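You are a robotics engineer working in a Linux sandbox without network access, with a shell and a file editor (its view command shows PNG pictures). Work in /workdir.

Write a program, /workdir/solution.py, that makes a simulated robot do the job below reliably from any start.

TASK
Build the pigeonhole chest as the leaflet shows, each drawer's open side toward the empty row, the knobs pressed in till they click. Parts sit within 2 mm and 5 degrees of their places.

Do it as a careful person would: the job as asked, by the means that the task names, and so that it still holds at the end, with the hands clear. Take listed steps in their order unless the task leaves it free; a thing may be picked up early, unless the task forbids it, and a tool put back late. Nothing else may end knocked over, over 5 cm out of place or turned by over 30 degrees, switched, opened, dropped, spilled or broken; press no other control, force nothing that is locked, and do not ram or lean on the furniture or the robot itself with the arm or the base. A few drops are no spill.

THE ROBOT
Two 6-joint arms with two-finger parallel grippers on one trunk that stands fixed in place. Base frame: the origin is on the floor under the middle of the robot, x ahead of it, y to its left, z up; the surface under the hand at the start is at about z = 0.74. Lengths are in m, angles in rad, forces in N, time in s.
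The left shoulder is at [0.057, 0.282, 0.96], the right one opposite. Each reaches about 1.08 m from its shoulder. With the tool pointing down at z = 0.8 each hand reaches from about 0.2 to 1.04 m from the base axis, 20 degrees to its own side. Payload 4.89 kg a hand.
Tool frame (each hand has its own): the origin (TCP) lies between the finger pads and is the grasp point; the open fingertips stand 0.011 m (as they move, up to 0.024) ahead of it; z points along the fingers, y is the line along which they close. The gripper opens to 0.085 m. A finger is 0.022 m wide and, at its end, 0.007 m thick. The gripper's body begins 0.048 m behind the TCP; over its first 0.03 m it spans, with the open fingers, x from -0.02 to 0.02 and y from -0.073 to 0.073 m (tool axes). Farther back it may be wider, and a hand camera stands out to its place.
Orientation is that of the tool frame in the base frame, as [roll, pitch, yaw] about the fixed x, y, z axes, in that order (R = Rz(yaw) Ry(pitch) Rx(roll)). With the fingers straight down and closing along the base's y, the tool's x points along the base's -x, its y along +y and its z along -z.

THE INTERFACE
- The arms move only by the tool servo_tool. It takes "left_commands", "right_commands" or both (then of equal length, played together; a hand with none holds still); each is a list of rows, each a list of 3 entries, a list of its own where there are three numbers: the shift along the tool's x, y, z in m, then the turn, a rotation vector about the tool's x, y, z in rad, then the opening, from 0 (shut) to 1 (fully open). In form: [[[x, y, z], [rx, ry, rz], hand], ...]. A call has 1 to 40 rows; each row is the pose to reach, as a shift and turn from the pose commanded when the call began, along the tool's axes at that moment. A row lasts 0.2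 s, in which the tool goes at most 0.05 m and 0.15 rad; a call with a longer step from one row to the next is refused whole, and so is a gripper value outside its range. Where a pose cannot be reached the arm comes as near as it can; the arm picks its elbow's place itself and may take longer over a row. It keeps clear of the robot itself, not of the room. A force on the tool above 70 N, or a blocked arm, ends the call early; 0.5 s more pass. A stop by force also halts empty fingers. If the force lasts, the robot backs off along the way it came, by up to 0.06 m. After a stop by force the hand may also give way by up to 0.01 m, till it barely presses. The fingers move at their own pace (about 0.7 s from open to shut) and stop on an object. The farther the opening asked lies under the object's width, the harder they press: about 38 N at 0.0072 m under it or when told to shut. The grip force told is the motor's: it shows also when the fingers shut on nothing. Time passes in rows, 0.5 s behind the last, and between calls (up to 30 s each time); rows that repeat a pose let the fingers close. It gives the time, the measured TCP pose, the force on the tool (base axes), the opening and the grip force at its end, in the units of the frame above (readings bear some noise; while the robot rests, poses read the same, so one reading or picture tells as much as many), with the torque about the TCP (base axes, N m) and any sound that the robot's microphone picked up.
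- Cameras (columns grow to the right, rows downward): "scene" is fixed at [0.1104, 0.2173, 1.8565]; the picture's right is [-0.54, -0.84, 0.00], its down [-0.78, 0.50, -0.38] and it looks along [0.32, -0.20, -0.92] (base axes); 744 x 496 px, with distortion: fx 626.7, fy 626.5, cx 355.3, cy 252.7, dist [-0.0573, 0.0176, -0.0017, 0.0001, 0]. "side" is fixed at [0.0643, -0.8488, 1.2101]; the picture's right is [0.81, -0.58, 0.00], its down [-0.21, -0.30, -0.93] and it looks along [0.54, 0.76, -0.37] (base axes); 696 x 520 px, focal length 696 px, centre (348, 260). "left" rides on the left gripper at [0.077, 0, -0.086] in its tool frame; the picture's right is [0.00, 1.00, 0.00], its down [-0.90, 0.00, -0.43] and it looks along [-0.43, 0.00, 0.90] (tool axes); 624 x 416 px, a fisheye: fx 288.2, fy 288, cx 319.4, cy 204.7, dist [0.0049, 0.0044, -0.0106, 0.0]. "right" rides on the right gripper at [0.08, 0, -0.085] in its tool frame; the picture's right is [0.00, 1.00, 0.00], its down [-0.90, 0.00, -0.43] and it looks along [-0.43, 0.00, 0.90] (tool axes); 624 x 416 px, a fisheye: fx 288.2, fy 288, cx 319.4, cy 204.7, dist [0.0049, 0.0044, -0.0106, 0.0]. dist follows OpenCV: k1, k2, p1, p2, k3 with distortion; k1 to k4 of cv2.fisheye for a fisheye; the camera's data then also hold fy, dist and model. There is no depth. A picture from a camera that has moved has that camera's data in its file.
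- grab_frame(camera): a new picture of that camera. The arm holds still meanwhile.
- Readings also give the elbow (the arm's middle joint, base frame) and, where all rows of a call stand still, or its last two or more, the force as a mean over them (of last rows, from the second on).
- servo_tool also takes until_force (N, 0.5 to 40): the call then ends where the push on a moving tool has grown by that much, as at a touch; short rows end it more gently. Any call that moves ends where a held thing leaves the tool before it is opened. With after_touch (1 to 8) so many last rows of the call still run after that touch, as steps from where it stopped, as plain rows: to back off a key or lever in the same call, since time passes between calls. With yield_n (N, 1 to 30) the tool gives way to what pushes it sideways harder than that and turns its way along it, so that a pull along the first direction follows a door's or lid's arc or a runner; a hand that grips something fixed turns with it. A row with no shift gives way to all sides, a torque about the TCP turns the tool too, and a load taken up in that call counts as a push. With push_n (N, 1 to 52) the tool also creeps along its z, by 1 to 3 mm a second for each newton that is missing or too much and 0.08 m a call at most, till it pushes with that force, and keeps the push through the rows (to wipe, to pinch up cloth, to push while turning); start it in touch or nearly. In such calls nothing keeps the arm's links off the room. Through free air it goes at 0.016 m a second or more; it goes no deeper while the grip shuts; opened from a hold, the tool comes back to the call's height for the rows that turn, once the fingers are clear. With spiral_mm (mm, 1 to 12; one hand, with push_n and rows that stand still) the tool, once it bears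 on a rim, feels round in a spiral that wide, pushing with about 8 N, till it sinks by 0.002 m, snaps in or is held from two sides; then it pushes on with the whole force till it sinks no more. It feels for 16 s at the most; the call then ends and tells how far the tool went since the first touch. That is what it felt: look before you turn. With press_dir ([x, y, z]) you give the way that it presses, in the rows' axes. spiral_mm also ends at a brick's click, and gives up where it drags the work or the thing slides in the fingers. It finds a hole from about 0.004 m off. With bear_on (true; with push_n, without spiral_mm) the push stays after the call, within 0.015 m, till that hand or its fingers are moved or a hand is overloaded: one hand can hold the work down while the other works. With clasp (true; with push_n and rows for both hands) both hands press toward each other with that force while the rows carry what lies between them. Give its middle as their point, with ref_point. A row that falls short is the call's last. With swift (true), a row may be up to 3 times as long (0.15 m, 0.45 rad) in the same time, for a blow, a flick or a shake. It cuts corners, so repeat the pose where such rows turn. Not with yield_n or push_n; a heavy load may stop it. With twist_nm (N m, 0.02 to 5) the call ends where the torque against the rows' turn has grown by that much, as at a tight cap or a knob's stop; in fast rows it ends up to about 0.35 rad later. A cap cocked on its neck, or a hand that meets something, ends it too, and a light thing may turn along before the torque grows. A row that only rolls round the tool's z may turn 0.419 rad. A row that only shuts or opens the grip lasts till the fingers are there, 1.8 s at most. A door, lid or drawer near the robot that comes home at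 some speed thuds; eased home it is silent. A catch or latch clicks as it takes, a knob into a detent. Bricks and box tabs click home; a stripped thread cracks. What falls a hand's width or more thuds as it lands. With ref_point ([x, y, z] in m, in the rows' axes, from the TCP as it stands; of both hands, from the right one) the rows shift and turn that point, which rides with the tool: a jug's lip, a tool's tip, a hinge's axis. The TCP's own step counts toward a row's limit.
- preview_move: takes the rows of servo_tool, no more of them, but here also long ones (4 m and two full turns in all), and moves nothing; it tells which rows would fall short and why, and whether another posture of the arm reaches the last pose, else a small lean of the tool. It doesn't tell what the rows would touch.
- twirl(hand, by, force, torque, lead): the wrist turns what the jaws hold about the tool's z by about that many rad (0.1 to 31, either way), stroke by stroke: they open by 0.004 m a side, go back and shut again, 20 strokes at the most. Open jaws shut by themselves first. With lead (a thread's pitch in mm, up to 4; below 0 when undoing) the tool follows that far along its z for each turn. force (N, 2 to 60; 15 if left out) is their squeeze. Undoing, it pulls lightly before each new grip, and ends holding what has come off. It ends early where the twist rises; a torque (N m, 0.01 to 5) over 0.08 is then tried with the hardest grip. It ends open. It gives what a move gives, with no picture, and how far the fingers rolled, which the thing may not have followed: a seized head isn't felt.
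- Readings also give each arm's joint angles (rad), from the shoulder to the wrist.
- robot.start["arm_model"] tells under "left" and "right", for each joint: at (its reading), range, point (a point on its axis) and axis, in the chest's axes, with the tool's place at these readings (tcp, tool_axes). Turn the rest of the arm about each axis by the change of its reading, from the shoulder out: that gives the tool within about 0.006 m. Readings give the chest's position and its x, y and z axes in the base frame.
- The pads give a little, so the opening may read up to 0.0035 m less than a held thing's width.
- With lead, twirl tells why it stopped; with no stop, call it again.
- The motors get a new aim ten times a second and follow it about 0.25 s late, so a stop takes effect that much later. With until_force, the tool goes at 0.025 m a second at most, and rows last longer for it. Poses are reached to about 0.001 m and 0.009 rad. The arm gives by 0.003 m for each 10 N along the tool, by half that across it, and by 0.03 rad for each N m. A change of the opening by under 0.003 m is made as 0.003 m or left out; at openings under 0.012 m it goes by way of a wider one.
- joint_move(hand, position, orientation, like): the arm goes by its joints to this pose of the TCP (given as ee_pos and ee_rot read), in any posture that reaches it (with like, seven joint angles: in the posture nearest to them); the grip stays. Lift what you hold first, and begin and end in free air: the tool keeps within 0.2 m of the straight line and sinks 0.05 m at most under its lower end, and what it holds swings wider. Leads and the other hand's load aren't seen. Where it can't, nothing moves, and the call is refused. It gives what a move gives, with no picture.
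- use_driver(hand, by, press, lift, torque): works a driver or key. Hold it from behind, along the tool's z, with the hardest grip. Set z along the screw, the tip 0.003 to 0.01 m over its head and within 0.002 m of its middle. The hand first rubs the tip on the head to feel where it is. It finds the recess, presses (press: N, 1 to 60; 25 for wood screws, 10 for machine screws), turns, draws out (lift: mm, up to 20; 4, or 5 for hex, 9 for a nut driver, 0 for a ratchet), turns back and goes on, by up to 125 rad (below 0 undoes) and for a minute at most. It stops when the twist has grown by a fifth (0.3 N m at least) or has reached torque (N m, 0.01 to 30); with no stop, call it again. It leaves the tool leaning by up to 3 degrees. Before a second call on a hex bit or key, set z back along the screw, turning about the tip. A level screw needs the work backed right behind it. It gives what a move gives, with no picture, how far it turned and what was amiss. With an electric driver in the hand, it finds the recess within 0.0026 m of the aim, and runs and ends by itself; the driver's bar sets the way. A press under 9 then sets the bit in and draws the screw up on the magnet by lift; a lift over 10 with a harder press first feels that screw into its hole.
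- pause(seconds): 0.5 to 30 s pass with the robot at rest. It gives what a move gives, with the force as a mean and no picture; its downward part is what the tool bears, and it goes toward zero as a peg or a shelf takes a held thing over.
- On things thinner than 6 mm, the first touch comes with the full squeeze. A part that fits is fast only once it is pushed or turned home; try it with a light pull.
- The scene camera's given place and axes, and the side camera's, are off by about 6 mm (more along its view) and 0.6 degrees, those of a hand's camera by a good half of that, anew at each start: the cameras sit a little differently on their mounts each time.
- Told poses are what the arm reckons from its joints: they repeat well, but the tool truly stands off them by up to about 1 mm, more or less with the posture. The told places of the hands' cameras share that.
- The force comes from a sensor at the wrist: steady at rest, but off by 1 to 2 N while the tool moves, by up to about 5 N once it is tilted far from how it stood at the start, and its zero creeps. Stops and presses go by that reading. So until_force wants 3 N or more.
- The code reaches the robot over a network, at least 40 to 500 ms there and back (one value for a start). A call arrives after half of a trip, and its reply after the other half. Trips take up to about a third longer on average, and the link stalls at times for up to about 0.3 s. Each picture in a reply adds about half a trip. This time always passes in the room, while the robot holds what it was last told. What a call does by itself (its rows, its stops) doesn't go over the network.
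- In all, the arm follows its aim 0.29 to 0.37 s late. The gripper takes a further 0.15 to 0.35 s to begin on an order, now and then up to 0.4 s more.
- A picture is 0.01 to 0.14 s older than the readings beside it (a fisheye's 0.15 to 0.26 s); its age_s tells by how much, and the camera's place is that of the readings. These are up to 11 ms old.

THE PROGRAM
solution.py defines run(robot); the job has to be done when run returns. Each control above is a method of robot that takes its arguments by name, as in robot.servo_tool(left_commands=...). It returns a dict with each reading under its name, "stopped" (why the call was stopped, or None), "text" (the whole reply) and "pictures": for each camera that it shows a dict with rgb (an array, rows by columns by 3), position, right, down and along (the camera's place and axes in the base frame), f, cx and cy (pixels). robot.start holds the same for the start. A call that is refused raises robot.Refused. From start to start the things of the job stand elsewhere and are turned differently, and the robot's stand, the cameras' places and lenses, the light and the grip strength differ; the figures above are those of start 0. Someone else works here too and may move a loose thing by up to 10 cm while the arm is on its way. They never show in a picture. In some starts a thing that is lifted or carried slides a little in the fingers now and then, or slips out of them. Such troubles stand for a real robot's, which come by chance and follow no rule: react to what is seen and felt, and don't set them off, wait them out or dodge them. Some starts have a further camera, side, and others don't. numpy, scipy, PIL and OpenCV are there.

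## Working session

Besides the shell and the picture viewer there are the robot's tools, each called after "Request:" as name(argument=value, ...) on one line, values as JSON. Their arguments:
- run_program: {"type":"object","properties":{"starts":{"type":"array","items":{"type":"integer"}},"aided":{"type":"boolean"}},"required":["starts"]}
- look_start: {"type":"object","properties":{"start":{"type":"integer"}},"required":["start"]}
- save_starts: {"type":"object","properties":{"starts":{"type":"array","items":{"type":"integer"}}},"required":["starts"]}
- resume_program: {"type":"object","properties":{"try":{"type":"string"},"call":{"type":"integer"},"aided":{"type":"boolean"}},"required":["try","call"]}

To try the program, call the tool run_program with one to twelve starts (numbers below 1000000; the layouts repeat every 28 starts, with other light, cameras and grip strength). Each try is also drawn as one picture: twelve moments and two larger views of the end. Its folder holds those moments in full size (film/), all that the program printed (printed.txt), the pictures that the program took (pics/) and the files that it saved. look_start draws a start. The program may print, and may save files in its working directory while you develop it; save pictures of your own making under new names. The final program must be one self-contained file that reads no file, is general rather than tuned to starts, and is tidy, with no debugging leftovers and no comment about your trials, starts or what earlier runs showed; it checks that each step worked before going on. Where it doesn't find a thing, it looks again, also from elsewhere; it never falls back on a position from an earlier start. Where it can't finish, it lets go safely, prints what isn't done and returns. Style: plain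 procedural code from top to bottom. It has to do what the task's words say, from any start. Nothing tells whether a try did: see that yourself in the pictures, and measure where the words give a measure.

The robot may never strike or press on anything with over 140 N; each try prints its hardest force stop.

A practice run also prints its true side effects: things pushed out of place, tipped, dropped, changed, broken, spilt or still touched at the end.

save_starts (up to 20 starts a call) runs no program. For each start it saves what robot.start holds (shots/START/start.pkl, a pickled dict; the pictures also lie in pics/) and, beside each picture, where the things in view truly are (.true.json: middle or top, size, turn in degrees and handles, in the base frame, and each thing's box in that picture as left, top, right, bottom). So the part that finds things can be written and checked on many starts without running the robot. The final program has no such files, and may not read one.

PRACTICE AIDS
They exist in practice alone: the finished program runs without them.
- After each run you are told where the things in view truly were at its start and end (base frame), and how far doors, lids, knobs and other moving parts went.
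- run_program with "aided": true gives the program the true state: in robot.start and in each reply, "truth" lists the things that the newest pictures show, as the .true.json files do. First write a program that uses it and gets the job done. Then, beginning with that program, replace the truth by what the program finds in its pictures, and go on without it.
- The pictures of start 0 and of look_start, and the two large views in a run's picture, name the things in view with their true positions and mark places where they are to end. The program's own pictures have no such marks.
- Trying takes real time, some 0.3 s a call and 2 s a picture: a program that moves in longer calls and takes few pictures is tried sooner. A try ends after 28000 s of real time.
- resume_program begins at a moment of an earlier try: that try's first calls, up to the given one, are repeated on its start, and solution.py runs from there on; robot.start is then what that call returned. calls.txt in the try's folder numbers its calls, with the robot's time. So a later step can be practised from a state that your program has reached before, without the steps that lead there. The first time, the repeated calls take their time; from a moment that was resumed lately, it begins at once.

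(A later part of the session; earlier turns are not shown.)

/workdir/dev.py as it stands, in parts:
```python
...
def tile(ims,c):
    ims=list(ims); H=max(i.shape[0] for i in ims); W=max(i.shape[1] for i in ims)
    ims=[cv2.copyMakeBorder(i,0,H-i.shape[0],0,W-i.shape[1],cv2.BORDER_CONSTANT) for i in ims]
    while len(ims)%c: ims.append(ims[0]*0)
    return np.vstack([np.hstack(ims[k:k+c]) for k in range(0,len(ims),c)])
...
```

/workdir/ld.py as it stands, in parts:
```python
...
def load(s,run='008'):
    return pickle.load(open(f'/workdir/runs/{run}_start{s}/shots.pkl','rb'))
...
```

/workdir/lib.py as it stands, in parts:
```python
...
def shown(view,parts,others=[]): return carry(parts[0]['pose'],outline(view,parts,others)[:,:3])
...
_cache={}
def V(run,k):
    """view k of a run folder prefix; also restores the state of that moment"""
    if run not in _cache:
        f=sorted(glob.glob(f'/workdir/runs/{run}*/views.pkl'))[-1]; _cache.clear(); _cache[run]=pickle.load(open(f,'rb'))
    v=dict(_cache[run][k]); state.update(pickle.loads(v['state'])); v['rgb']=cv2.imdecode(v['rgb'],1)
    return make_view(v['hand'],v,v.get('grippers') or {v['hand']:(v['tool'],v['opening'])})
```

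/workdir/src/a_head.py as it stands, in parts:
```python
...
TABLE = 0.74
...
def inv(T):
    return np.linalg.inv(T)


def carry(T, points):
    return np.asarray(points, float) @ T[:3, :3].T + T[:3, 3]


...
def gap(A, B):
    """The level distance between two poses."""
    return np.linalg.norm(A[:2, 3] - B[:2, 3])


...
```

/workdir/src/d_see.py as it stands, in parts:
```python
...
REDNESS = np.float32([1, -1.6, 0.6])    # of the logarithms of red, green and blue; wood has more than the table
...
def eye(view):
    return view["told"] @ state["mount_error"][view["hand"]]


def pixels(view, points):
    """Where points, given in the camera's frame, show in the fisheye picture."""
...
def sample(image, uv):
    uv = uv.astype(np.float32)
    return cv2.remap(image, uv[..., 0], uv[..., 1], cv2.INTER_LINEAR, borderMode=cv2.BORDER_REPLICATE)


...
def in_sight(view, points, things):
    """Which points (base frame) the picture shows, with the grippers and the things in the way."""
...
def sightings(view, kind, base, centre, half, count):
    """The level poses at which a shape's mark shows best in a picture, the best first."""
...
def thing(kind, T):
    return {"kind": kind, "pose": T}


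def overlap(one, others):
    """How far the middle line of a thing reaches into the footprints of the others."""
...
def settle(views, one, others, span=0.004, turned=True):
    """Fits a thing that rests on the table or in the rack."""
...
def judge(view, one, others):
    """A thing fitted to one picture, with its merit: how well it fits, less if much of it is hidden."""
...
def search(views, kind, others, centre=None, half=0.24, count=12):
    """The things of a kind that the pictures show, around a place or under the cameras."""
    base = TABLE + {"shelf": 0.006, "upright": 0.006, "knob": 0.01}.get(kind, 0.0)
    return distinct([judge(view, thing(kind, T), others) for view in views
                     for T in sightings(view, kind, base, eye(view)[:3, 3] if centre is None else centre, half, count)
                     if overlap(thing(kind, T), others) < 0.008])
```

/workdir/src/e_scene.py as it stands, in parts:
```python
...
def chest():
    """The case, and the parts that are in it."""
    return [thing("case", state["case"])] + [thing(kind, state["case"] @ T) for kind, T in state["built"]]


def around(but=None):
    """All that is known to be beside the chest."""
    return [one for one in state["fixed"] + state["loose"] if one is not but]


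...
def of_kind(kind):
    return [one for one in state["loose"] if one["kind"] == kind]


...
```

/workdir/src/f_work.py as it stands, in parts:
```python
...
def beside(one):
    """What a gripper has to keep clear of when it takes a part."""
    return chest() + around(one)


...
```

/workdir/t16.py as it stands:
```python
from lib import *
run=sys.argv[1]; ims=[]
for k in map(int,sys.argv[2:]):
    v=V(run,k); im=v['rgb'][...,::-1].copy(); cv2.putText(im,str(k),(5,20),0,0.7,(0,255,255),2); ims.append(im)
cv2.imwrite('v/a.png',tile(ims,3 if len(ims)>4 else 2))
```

```bash
cd /workdir && awk '$1>=430 && $1<=1340' runs/016_start97/log.txt | grep -E "stock knob|reloc|drag|hover|closed|stock strip" | cut -c1-170 | awk 'NR<=26 || NR>=44'; echo; grep -B4 -A2 "blocked" runs/016_start87/log.txt | cut -c1-150;  grep -B3 -m1 "did not close" runs/016_start88/log.txt | cut -c1-150; grep -B3 -m1 "did not close" runs/016_start105/log.txt | cut -c1-150; python t16.py 016_start87 59 60 61 62; cp v/a.png v/b.png;  python t16.py 016_start88 50 51 52 53; python -c "
import cv2,numpy as np
cv2.imwrite('v/a.png',np.hstack([cv2.imread('v/b.png')[416:,:624],cv2.imread('v/a.png')[:416,:624],cv2.imread('v/a.png')[416:,:624]]))"
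```

```text
 442 v58 relocate knob left [0.51 0.07 0.75 -0.01 0.27 0.12] [0.00 0.00 0.02 0.00 3.14 0.00] [0.72 0.39 0.75 -0.00 -0.00 -2.09]
 461 v59 hover knob 0.6652 [0.4 0.2 -0.6 0.5 -265.2 -38.0]
 467 v59 closed 0.02 30.4 [-0.20 0.10 0.70]
 490 v60 stock knob 6 0.79(616,213) 0.60(590,329) 0.57(834,213) 0.55(505,166) 0.51(786,90) 0.43(718,394)
 490 v60 relocate knob left [0.51 0.17 0.75 -0.00 -0.00 -1.97] [0.01 -0.01 0.02 -2.62 1.73 0.00] [0.54 0.45 0.75 -0.00 -0.00 -2.09]
 505 v61 hover knob 0.5827 [1.1 -0.2 -0.0 -0.0 5.3 11.0]
 512 v61 closed 0.0297 30.6 [0.10 0.00 0.20]
 529 v62 stock knob 6 0.79(616,213) 0.59(533,455) 0.57(834,213) 0.51(786,90) 0.43(590,329)
 545 v65 stock strip 1 0.91(688,93)
 545 v65 stock knob 6 0.64(614,213) 0.59(533,455) 0.51(786,90) 0.46(833,213) 0.43(590,329)
 568 v68 stock strip 1 0.88(688,93)
 568 v68 stock knob 6 0.71(614,213) 0.59(533,455) 0.51(786,90) 0.43(590,329) 0.42(832,211) 0.32(656,171)
 601 v71 stock strip 1 0.91(688,93)
 601 v71 stock knob 6 0.70(612,211) 0.59(533,455) 0.51(787,92) 0.46(589,331) 0.39(833,211) 0.36(811,22) 0.32(656,171)
 642 v79 stock strip 1 0.94(688,93) 0.39(1050,-253)
 642 v79 stock knob 6 0.90(612,211) 0.65(811,22) 0.65(590,330) 0.51(787,92) 0.47(717,394) 0.45(619,97) 0.41(827,225)
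 642 v79 relocate knob left [0.81 0.02 0.75 0.22 0.20 -1.65] [0.01 0.00 0.02 -2.32 2.12 0.00] [0.90 0.33 0.75 -0.00 -0.00 -1.57]
 682 v80 hover knob 0.6364 [0.4 -0.2 -0.9 17.9 -264.5 -110.2]
 689 v80 closed 0.0288 31 [0.20 -0.20 -0.10]
 705 v81 stock knob 6 0.90(612,211) 0.65(590,330) 0.56(903,331) 0.51(787,92) 0.51(835,213) 0.47(717,394) 0.45(619,97)
 721 v84 stock strip 1 0.84(688,93)
 721 v84 stock knob 6 0.82(614,211) 0.65(590,330) 0.56(903,331) 0.53(831,213) 0.51(787,92) 0.47(717,394)
 747 v87 stock strip 1 1.00(688,93) 0.45(846,53)
 747 v87 stock knob 6 0.57(589,333) 0.56(903,331) 0.51(787,92) 0.47(717,394) 0.46(832,212) 0.40(553,25)
 747 v87 relocate knob left [0.55 0.02 0.75 0.23 0.22 -1.94] [0.01 -0.01 0.02 -2.06 2.06 0.31] [0.84 0.45 0.75 -0.00 -0.00 -1.57]
 771 v88 hover knob 0.04516 [0.3 5.1 -0.8 45.1 2.4 69.0]
1051 v125 stock knob 6 0.65(533,456) 0.61(613,212) 0.56(590,331) 0.51(787,92) 0.38(835,214)
1092 v133 stock strip 1 0.83(689,93)
1092 v133 stock knob 6 0.77(615,207) 0.53(834,213) 0.52(591,331) 0.51(787,92) 0.50(533,458) 0.40(720,394) 0.36(905,333) 0.31(638,-303)
1140 v136 stock strip 1 0.96(688,93)
1140 v136 stock knob 6 0.69(612,211) 0.53(589,330) 0.51(787,92) 0.50(533,458) 0.45(830,212) 0.40(720,394)
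1163 v139 stock strip 1 0.82(688,93) 0.47(846,28)
1163 v139 stock knob 6 0.83(614,211) 0.56(830,212) 0.53(589,330) 0.51(787,92) 0.50(533,458) 0.40(720,394)
1188 v142 stock strip 1 1.00(688,93) 0.47(846,53)
1188 v142 stock knob 6 0.78(614,212) 0.50(533,458) 0.46(831,213) 0.41(589,333) 0.40(720,394) 0.32(786,92)
1228 v150 stock strip 1 0.71(688,93) 0.34(441,-236)
1228 v150 stock knob 6 0.82(616,212) 0.62(590,330) 0.61(587,98) 0.56(903,332) 0.51(717,394) 0.50(532,456) 0.38(835,212) 0.34(600,289)
1274 v153 stock strip 1 0.93(688,93)
1274 v153 stock knob 6 0.62(590,330) 0.61(587,98) 0.56(903,332) 0.51(717,394) 0.50(532,456) 0.43(613,213) 0.40(833,213) 0.31(786,90)
1297 v156 stock strip 1 0.92(688,93)
1297 v156 stock knob 6 0.72(614,213) 0.62(590,330) 0.56(903,332) 0.51(717,394) 0.50(532,456) 0.49(833,211) 0.41(655,171) 0.30(786,90)
1297 v156 drag left [-0.00 0.00 0.03 2.22 2.22 -0.00] [-15.3 37.0 -0.0 0.0 0.0 -0.0]
1336 v157 hover strip 0.959 [0.2 -0.2 0.0 -0.2 0.1 -0.9]

 459 v59 hover strip 0.8556 [0.0 0.1 -0.0 0.2 -0.1 -0.6]
 472 v60 stock strip 1 0.78(502,-45) 0.41(436,81)
 472 v60 PLAN strip left 3.729 [0.50 -0.05 0.74 -0.00 0.00 -1.52] [-0.00 0.00 0.03 0.00 3.14 0.00]
 483 v61 hover strip 0.8505 [-0.2 0.5 -0.1 -0.0 0.5 0.9]
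 487 v61 blocked [0.10 -0.10 0.70]
 487 v61 MISHAP something is in the way
 496 v62 find case 0.8075 [-0.5 -0.1 -0.2 3.5 2.5 0.4]
 360 v49 PLAN strip right 3.88 [0.48 -0.50 0.74 0.00 -0.00 -0.04] [0.02 0.00 0.03 0.00 3.14 0.00]
 371 v50 hover strip 0.9826 [-1.1 0.5 0.0 0.0 -0.3 3.4]
 378 v50 closed 0 19.9 [1.10 -0.40 0.70]
 381 v50 MISHAP the fingers did not close on the part
 544 v73 PLAN drawer left 3.885 [0.61 -0.20 0.74 0.00 0.00 2.24] [-0.00 -0.00 0.07 -2.22 2.22 0.00]
 555 v74 hover drawer 0.9374 [0.1 -0.8 -0.1 -0.5 -0.2 0.6]
 562 v74 closed 0 22.6 [0.00 -0.40 0.30]
 566 v74 MISHAP the fingers did not close on the part
```

View /workdir/v/a.png

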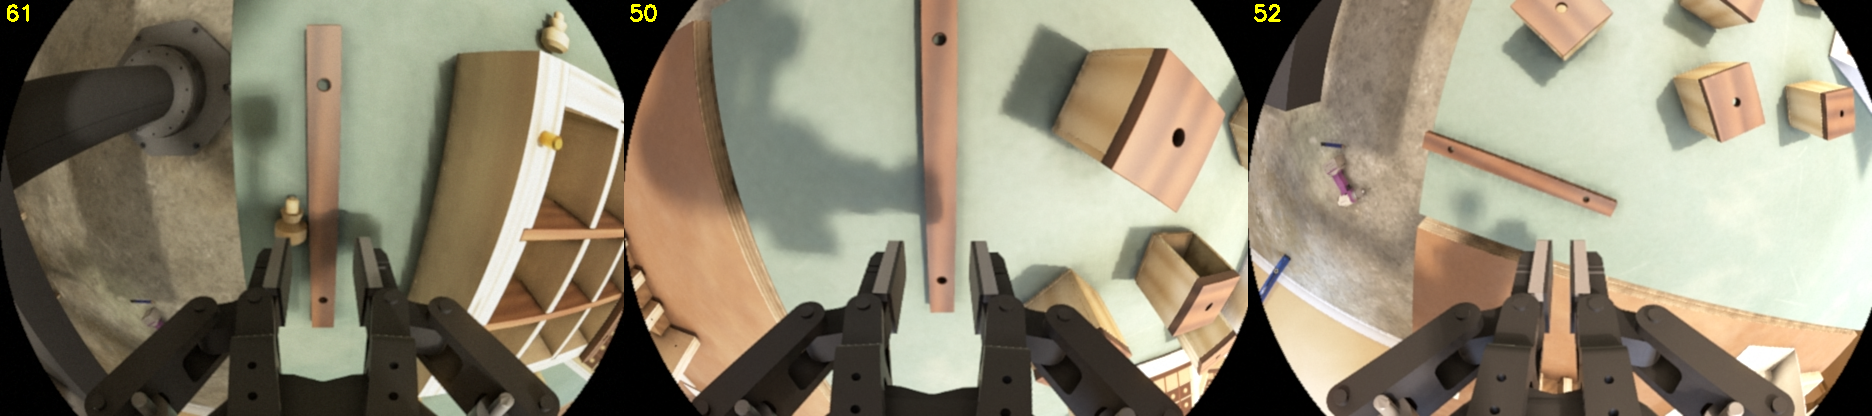

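```bash
cd /workdir && cat > ds.py <<'E'
from lib import *
import lib,re,os
def truths(run):
    out=[]; last=None
    for l in open(glob.glob(f'runs/{run}/log.txt')[0]):
        m=re.search(r'(PLAN knob \w+ \S+|relocate knob \w+) \[(\S+) (\S+)',l)
        if m: last=(float(m[2]),float(m[3]))
        elif 'PLAN' in l or 'drag' in l: last=None
        m=re.search(r'hover knob (\S+)',l)
        if m and last and float(m[1])>0.35: out.append(last)
    return np.array(out)
def high_views(run):
    V(run,0); n=len(lib._cache[run]); ks=[]
    for k in range(n):
        v=lib._cache[run][k]; T=v['told']
        if T[2,3]>0.99 and v['tool'][2,2]<-0.9 and not pickle.loads(v['state'])['load'] and k not in (0,2,3,4,9,11,12,13): ks.append(k)
    return ks
if __name__=='__main__':
  for run in sys.argv[1:]:
    tr=truths(run); ks=high_views(run); rows=[]
    ks=[k for k in ks if k<18]+[k for k in ks if k>=18][:30]
    for k in ks:
        v=V(run,k)
        if k<18: V(run,18)
        others=chest()+[o for o in around() if o['kind']!='knob']
        for T in sightings(v,'knob',TABLE+0.01,eye(v)[:3,3],0.24,25):
            if overlap(thing('knob',T),others)<0.008:
                o=judge(v,thing('knob',T),others)
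                d=np.linalg.norm(tr-o['pose'][:2,3],axis=1).min()
                if o['quality']>0.2: rows.append(dict(o,run=run,k=k,d=d,start=T))
    pickle.dump(rows,open(f'ds/{run}.pkl','wb')); print(run,len(tr),len(ks),len(rows),flush=True)
E
mkdir -p ds; export OMP_NUM_THREADS=1; (python ds.py 016_start85 016_start87 016_start88 & python ds.py 016_start91 016_start97 016_start105; wait)
python - <<'E'
import pickle,glob,numpy as np
R=sum([pickle.load(open(f,'rb')) for f in glob.glob('ds/*.pkl')],[])
t=np.array([r['d']<0.012 for r in R]); m=np.array([r['merit'] for r in R])
b=np.arange(0,1.01,.1); print(np.histogram(m[t],b)[0]); print(np.histogram(m[~t],b)[0])
E
```

```text
016_start85 9 22 150
016_start91 10 22 180
016_start87 12 35 235
016_start97 12 40 225
016_start88 17 40 261
016_start105 9 40 288
[16  0 26 66 65 63 38 20  7  0]
[649  31 222 105  23   8   0   0   0   0]
```

```bash
cd /workdir && cat > t22.py <<'E'
from lib import *
import re
ims=[]
def crop(v,T,S=300,r=0.024,edges=True):
    q=carry(T,(0.007,0,0)); d=np.linalg.norm(eye(v)[:3,3]-q); u=pixels(v,carry(inv(eye(v)),q)); rp=r/d*288; s=S/2/rp
    M=np.array([[s,0,S/2-u[0]*s],[0,s,S/2-u[1]*s]])
    im=cv2.warpAffine(v['rgb'][...,::-1].copy(),M,(S,S),flags=cv2.INTER_CUBIC)
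    if edges:
        for p in pixels(v,carry(inv(eye(v)),shown(v,[thing('knob',T)]))): cv2.circle(im,tuple(int(round(x)) for x in M@np.r_[p,1]),1,(0,0,255),-1)
    return im
if __name__=='__main__':
  for run,k in (('016_start85',155),('016_start91',142),('016_start88',199),('016_start97',58),('016_start87',145),('016_start97',60)):
    v=V(run,k+1); o=min(of_kind('knob'),key=lambda o:gap(o['pose'],v['tool'])); s=settle([v],o,beside(o),0.006,False)
    ims+=[crop(v,s['pose'],edges=False),crop(v,s['pose'])]; print(s['quality'])
  cv2.imwrite('v/a.png',tile(ims,6))
E
python t22.py
```

```text
0.4849887788295746
0.5592454671859741
0.683121919631958
0.6652324795722961
0.6225086450576782
0.5826771855354309
```

View /workdir/v/a.png

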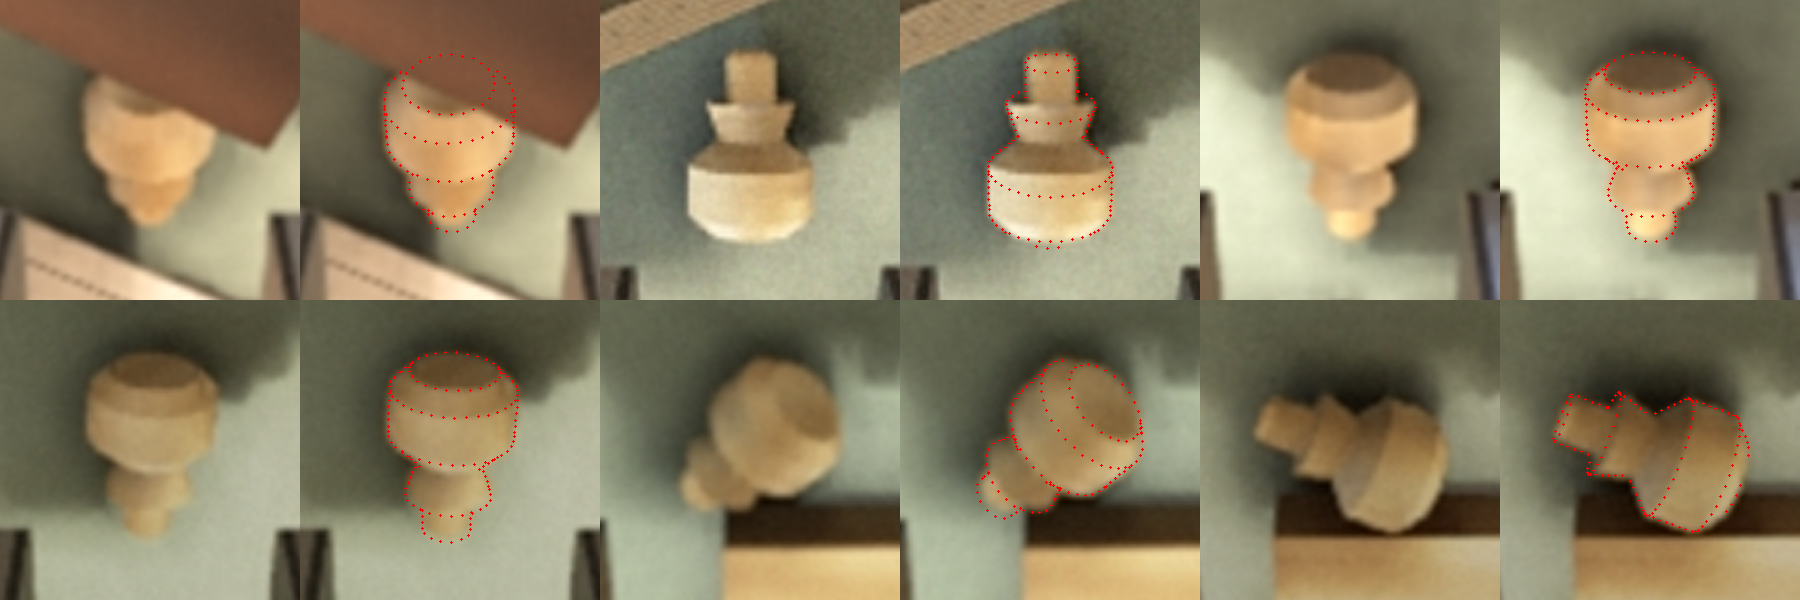

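```bash
cd /workdir && cat > t23.py <<'E'
from lib import *
from t22 import crop
def feats(view,one,others):
    T,source=one['pose'],eye(view)[:3,3]
    ray=T[:3,3]-source; ray/=np.linalg.norm(ray)
    side=np.cross(ray,T[:3,0]); side/=np.linalg.norm(side)
    inner=np.array([(u,s*r) for u,r in ((-5,4),(-2,7),(0,3),(2,7),(5,4),(8,2),(12,3),(14,3),(17,1),(20,1)) for s in (-1,1)])/1000
    outer=np.array([(u,s*r) for u,r in ((-13,3),(-11,10),(-5,14),(0,14),(5,14),(10,11),(14,11),(19,9),(24,7),(27,2)) for s in (-1,1)])/1000
    out=[]
    for P in (inner,outer):
        p=T[:3,3]+P[:,:1]*T[:3,0]+P[:,1:]*side
        g=source+(p-source)*((TABLE+0.001-source[2])/(p[:,2]-source[2]))[:,None]
        red=sample(view['red'],pixels(view,carry(inv(eye(view)),p))[None])[0]-view['table_red']
        lg=sample(view['logs'],pixels(view,carry(inv(eye(view)),p))[None])[0]
        out.append((red,in_sight(view,p,others),in_sight(view,g,others),lg))
    return out
if __name__=='__main__':
    R=sum([pickle.load(open(f,'rb')) for f in sorted(glob.glob('ds/016*.pkl'))],[]); last=None
    for r in R:
        if (r['run'],r['k'])!=last:
            last=(r['run'],r['k']); v=V(*last)
            if r['k']<18: V(r['run'],18)
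            others=chest()+[o for o in around() if o['kind']!='knob']
        r['f']=feats(v,r,others); r['im']=crop(v,r['pose'],100,0.032,False); r['dist']=np.linalg.norm(eye(v)[:3,3]-r['pose'][:3,3])
    pickle.dump(R,open('ds/all.pk','wb'))
E
python t23.py; cat > t24.py <<'E'
from lib import *
R=pickle.load(open('ds/all.pk','rb'))
F=sorted([r for r in R if r['d']>=0.012],key=lambda r:-r['merit'])[:54]; Tr=sorted([r for r in R if r['d']<0.012],key=lambda r:r['merit'])[:54]
ims=[]
for r in F+Tr:
    im=r['im'].copy(); cv2.putText(im,'%.2f %.2f'%(r['merit'],r['quality']),(2,12),0,0.42,(255,0,0),1); ims.append(im)
cv2.imwrite('v/a.png',tile(ims,18))
E
python t24.py
```

```text
(no output)
```

View /workdir/v/a.png

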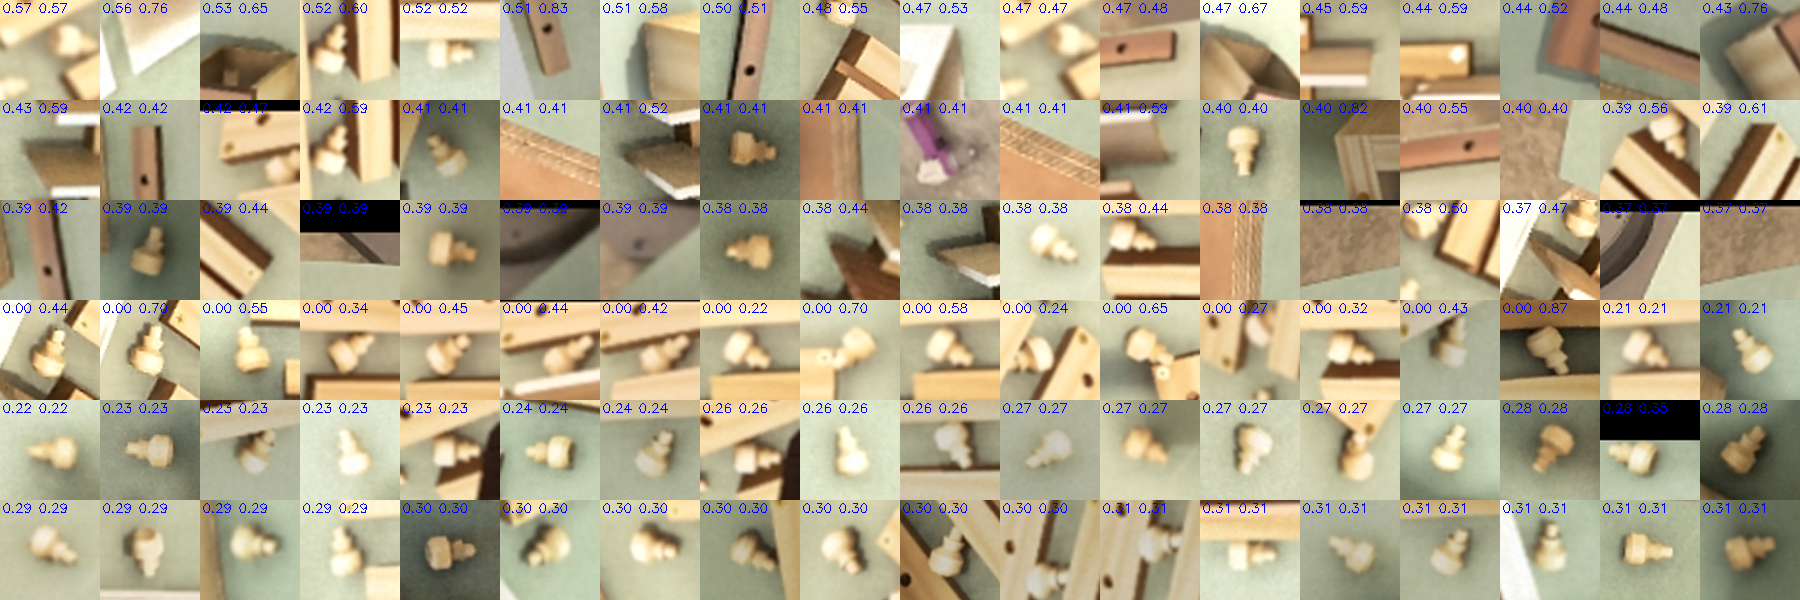

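```bash
cd /workdir && cat > t24.py <<'E'
from lib import *
R=pickle.load(open('ds/all.pk','rb'))
def score(r):
    (ri,si,gi,li),(ro,so,go,lo)=r['f']
    if si.sum()<6 or go.sum()<4: return 0,0,0,0
    a,b=np.median(ri[si]),np.median(ro[go]); 
    d=np.median(li[si],0)-np.median(lo[go],0)
    w=REDNESS+0.06
    vi,vo=li@w,lo@w; A,B=np.median(vi[si]),np.median(vo[go]); mid=B+0.45*(A-B)
    fi=(vi[si]>mid).mean(); fo=(vo[go]<mid).mean()
    s=fi*fo*min(si.mean()/0.8,1)*min(0.5+go.mean(),1)*min(0.6+gi.mean()*0.6,1)*np.clip((A-B-0.02)/0.04,0,1)*(b<0.09)
    return s,a,b,A-B
for r in R: r['s'],r['a'],r['b'],r['c']=score(r); r['m']=r['s']*0.7+0.3*r['s']*min(r['quality']/0.6,1)
t=np.array([r['d']<0.012 for r in R]); b=np.arange(0,1.01,.1)
for key in ('s','m'):
    m=np.array([r[key] for r in R]); print(np.histogram(m[t],b)[0]); print(np.histogram(m[~t],b)[0])
for key in 'abc': print(key,np.percentile([r[key] for r in R if r['d']<0.012],[1,5,25,50,75,95,99]).round(3))
F=sorted([r for r in R if r['d']>=0.012],key=lambda r:-r['m'])[:72]; Tr=sorted([r for r in R if r['d']<0.012],key=lambda r:r['m'])[:54]
ims=[]
for r in F+Tr:
    im=r['im'].copy(); cv2.putText(im,'%.2f %.2f'%(r['m'],r['quality']),(2,12),0,0.42,(255,0,0),1); ims.append(im)
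cv2.imwrite('v/a.png',tile(ims,18))
E
python t24.py
```

```text
[ 10   6   1   6   3  15  24  25  45 166]
[883  17  33  15  12  28  35  14   1   0]
[ 12   5   0   8   9  25  18  44  72 108]
[883  23  29  21  29  36  16   1   0   0]
a [0.03  0.048 0.073 0.089 0.104 0.12  0.129]
b [-0.027 -0.012  0.002  0.019  0.031  0.054  0.076]
c [-0.009  0.041  0.082  0.106  0.141  0.211  0.24 ]
```

View /workdir/v/a.png

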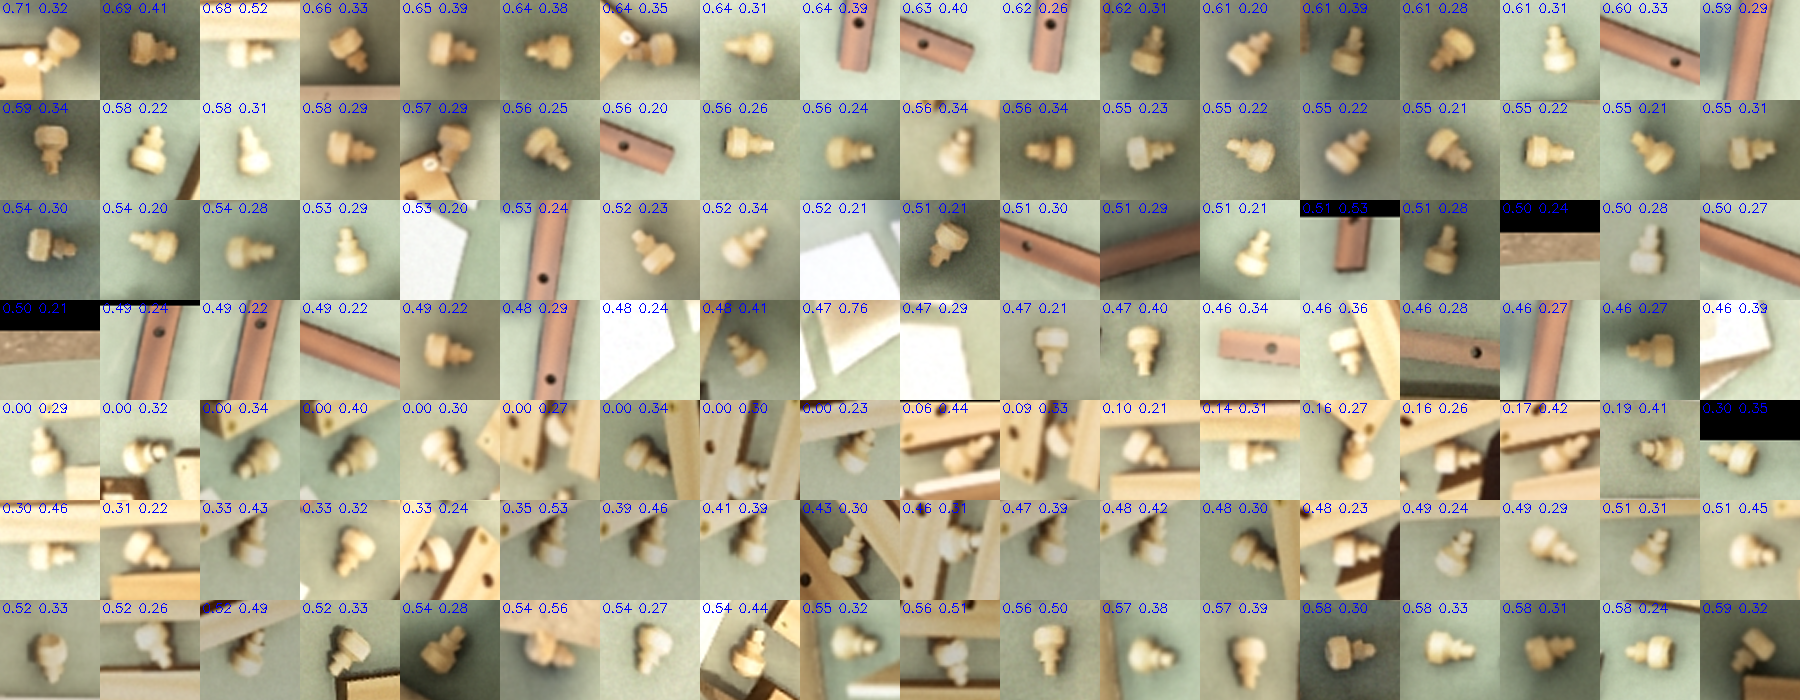

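```bash
cd /workdir && python - <<'E'
import glob,re,numpy as np
for f in sorted(glob.glob('runs/01[456]*/log.txt')):
    out=[]; kind=None; n=0; last=None
    L=open(f).read().split('\n')
    for i,l in enumerate(L):
        m=re.search(r'PLAN (\w+)',l)
        if m: kind=m[1]; n=0
        if 'closed' in l: out.append('.')
        if 'held thing' in l: out.append('%s:OUT'%kind)
        m=re.search(r'in hand (\S+) \[([^\]]+)\]',l)
        if m and 'in hand' not in L[i+1]:
            x=np.array(m[2].split(),float); n+=1
            if np.abs(x).max()<1 and '.' in m[2] and len(m[2].split()[0].split('.')[1])==2: x*=1000
            if np.abs(x[[0,2]]).max()>2.6 or (kind!='knob' and abs(x[4])>35): out.append('%s#%d(%.0f,%.0f,%.0f q%.1f)'%(kind,n,x[0],x[2],x[4],float(m[1])))
    print(f[5:17],''.join(out)[:300])
E
```

```text
014_start0/l ....upright#1(0,-4,14 q0.5)
014_start3/l ....upright#4(-0,-3,28 q0.5).strip#1(0,0,-54 q0.7)..........knob#5(-2,3,-21 q0.6)
015_start57/ ....upright#1(0,-3,14 q0.5)......drawer:OUT..
015_start60/ .....
015_start69/ 
015_start77/ .............knob#1(-4,5,-9 q0.3).....
016_start105 .......drawer:OUT................
016_start85/ .....................
016_start87/ ........................
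016_start88/ .shelf#1(0,3,3 q0.5)......................knob:OUT.......
016_start89/ ...upright#1(-2,14,18 q0.6)upright#4(1,0,40 q0.7)...strip#1(-0,0,75 q0.8)..drawer:OUT..drawer:OUT.drawer#1(-1,3,12 q0.6).
016_start91/ ......................
016_start94/ .shelf#1(0,4,-6 q0.6).shelf#1(-0,6,-1 q0.5)....strip:OUT.strip#1(-0,1,-49 q0.8)...drawer#1(0,3,21 q0.5)...drawer#1(1,3,19 q0.4)..
016_start97/ .........................
```

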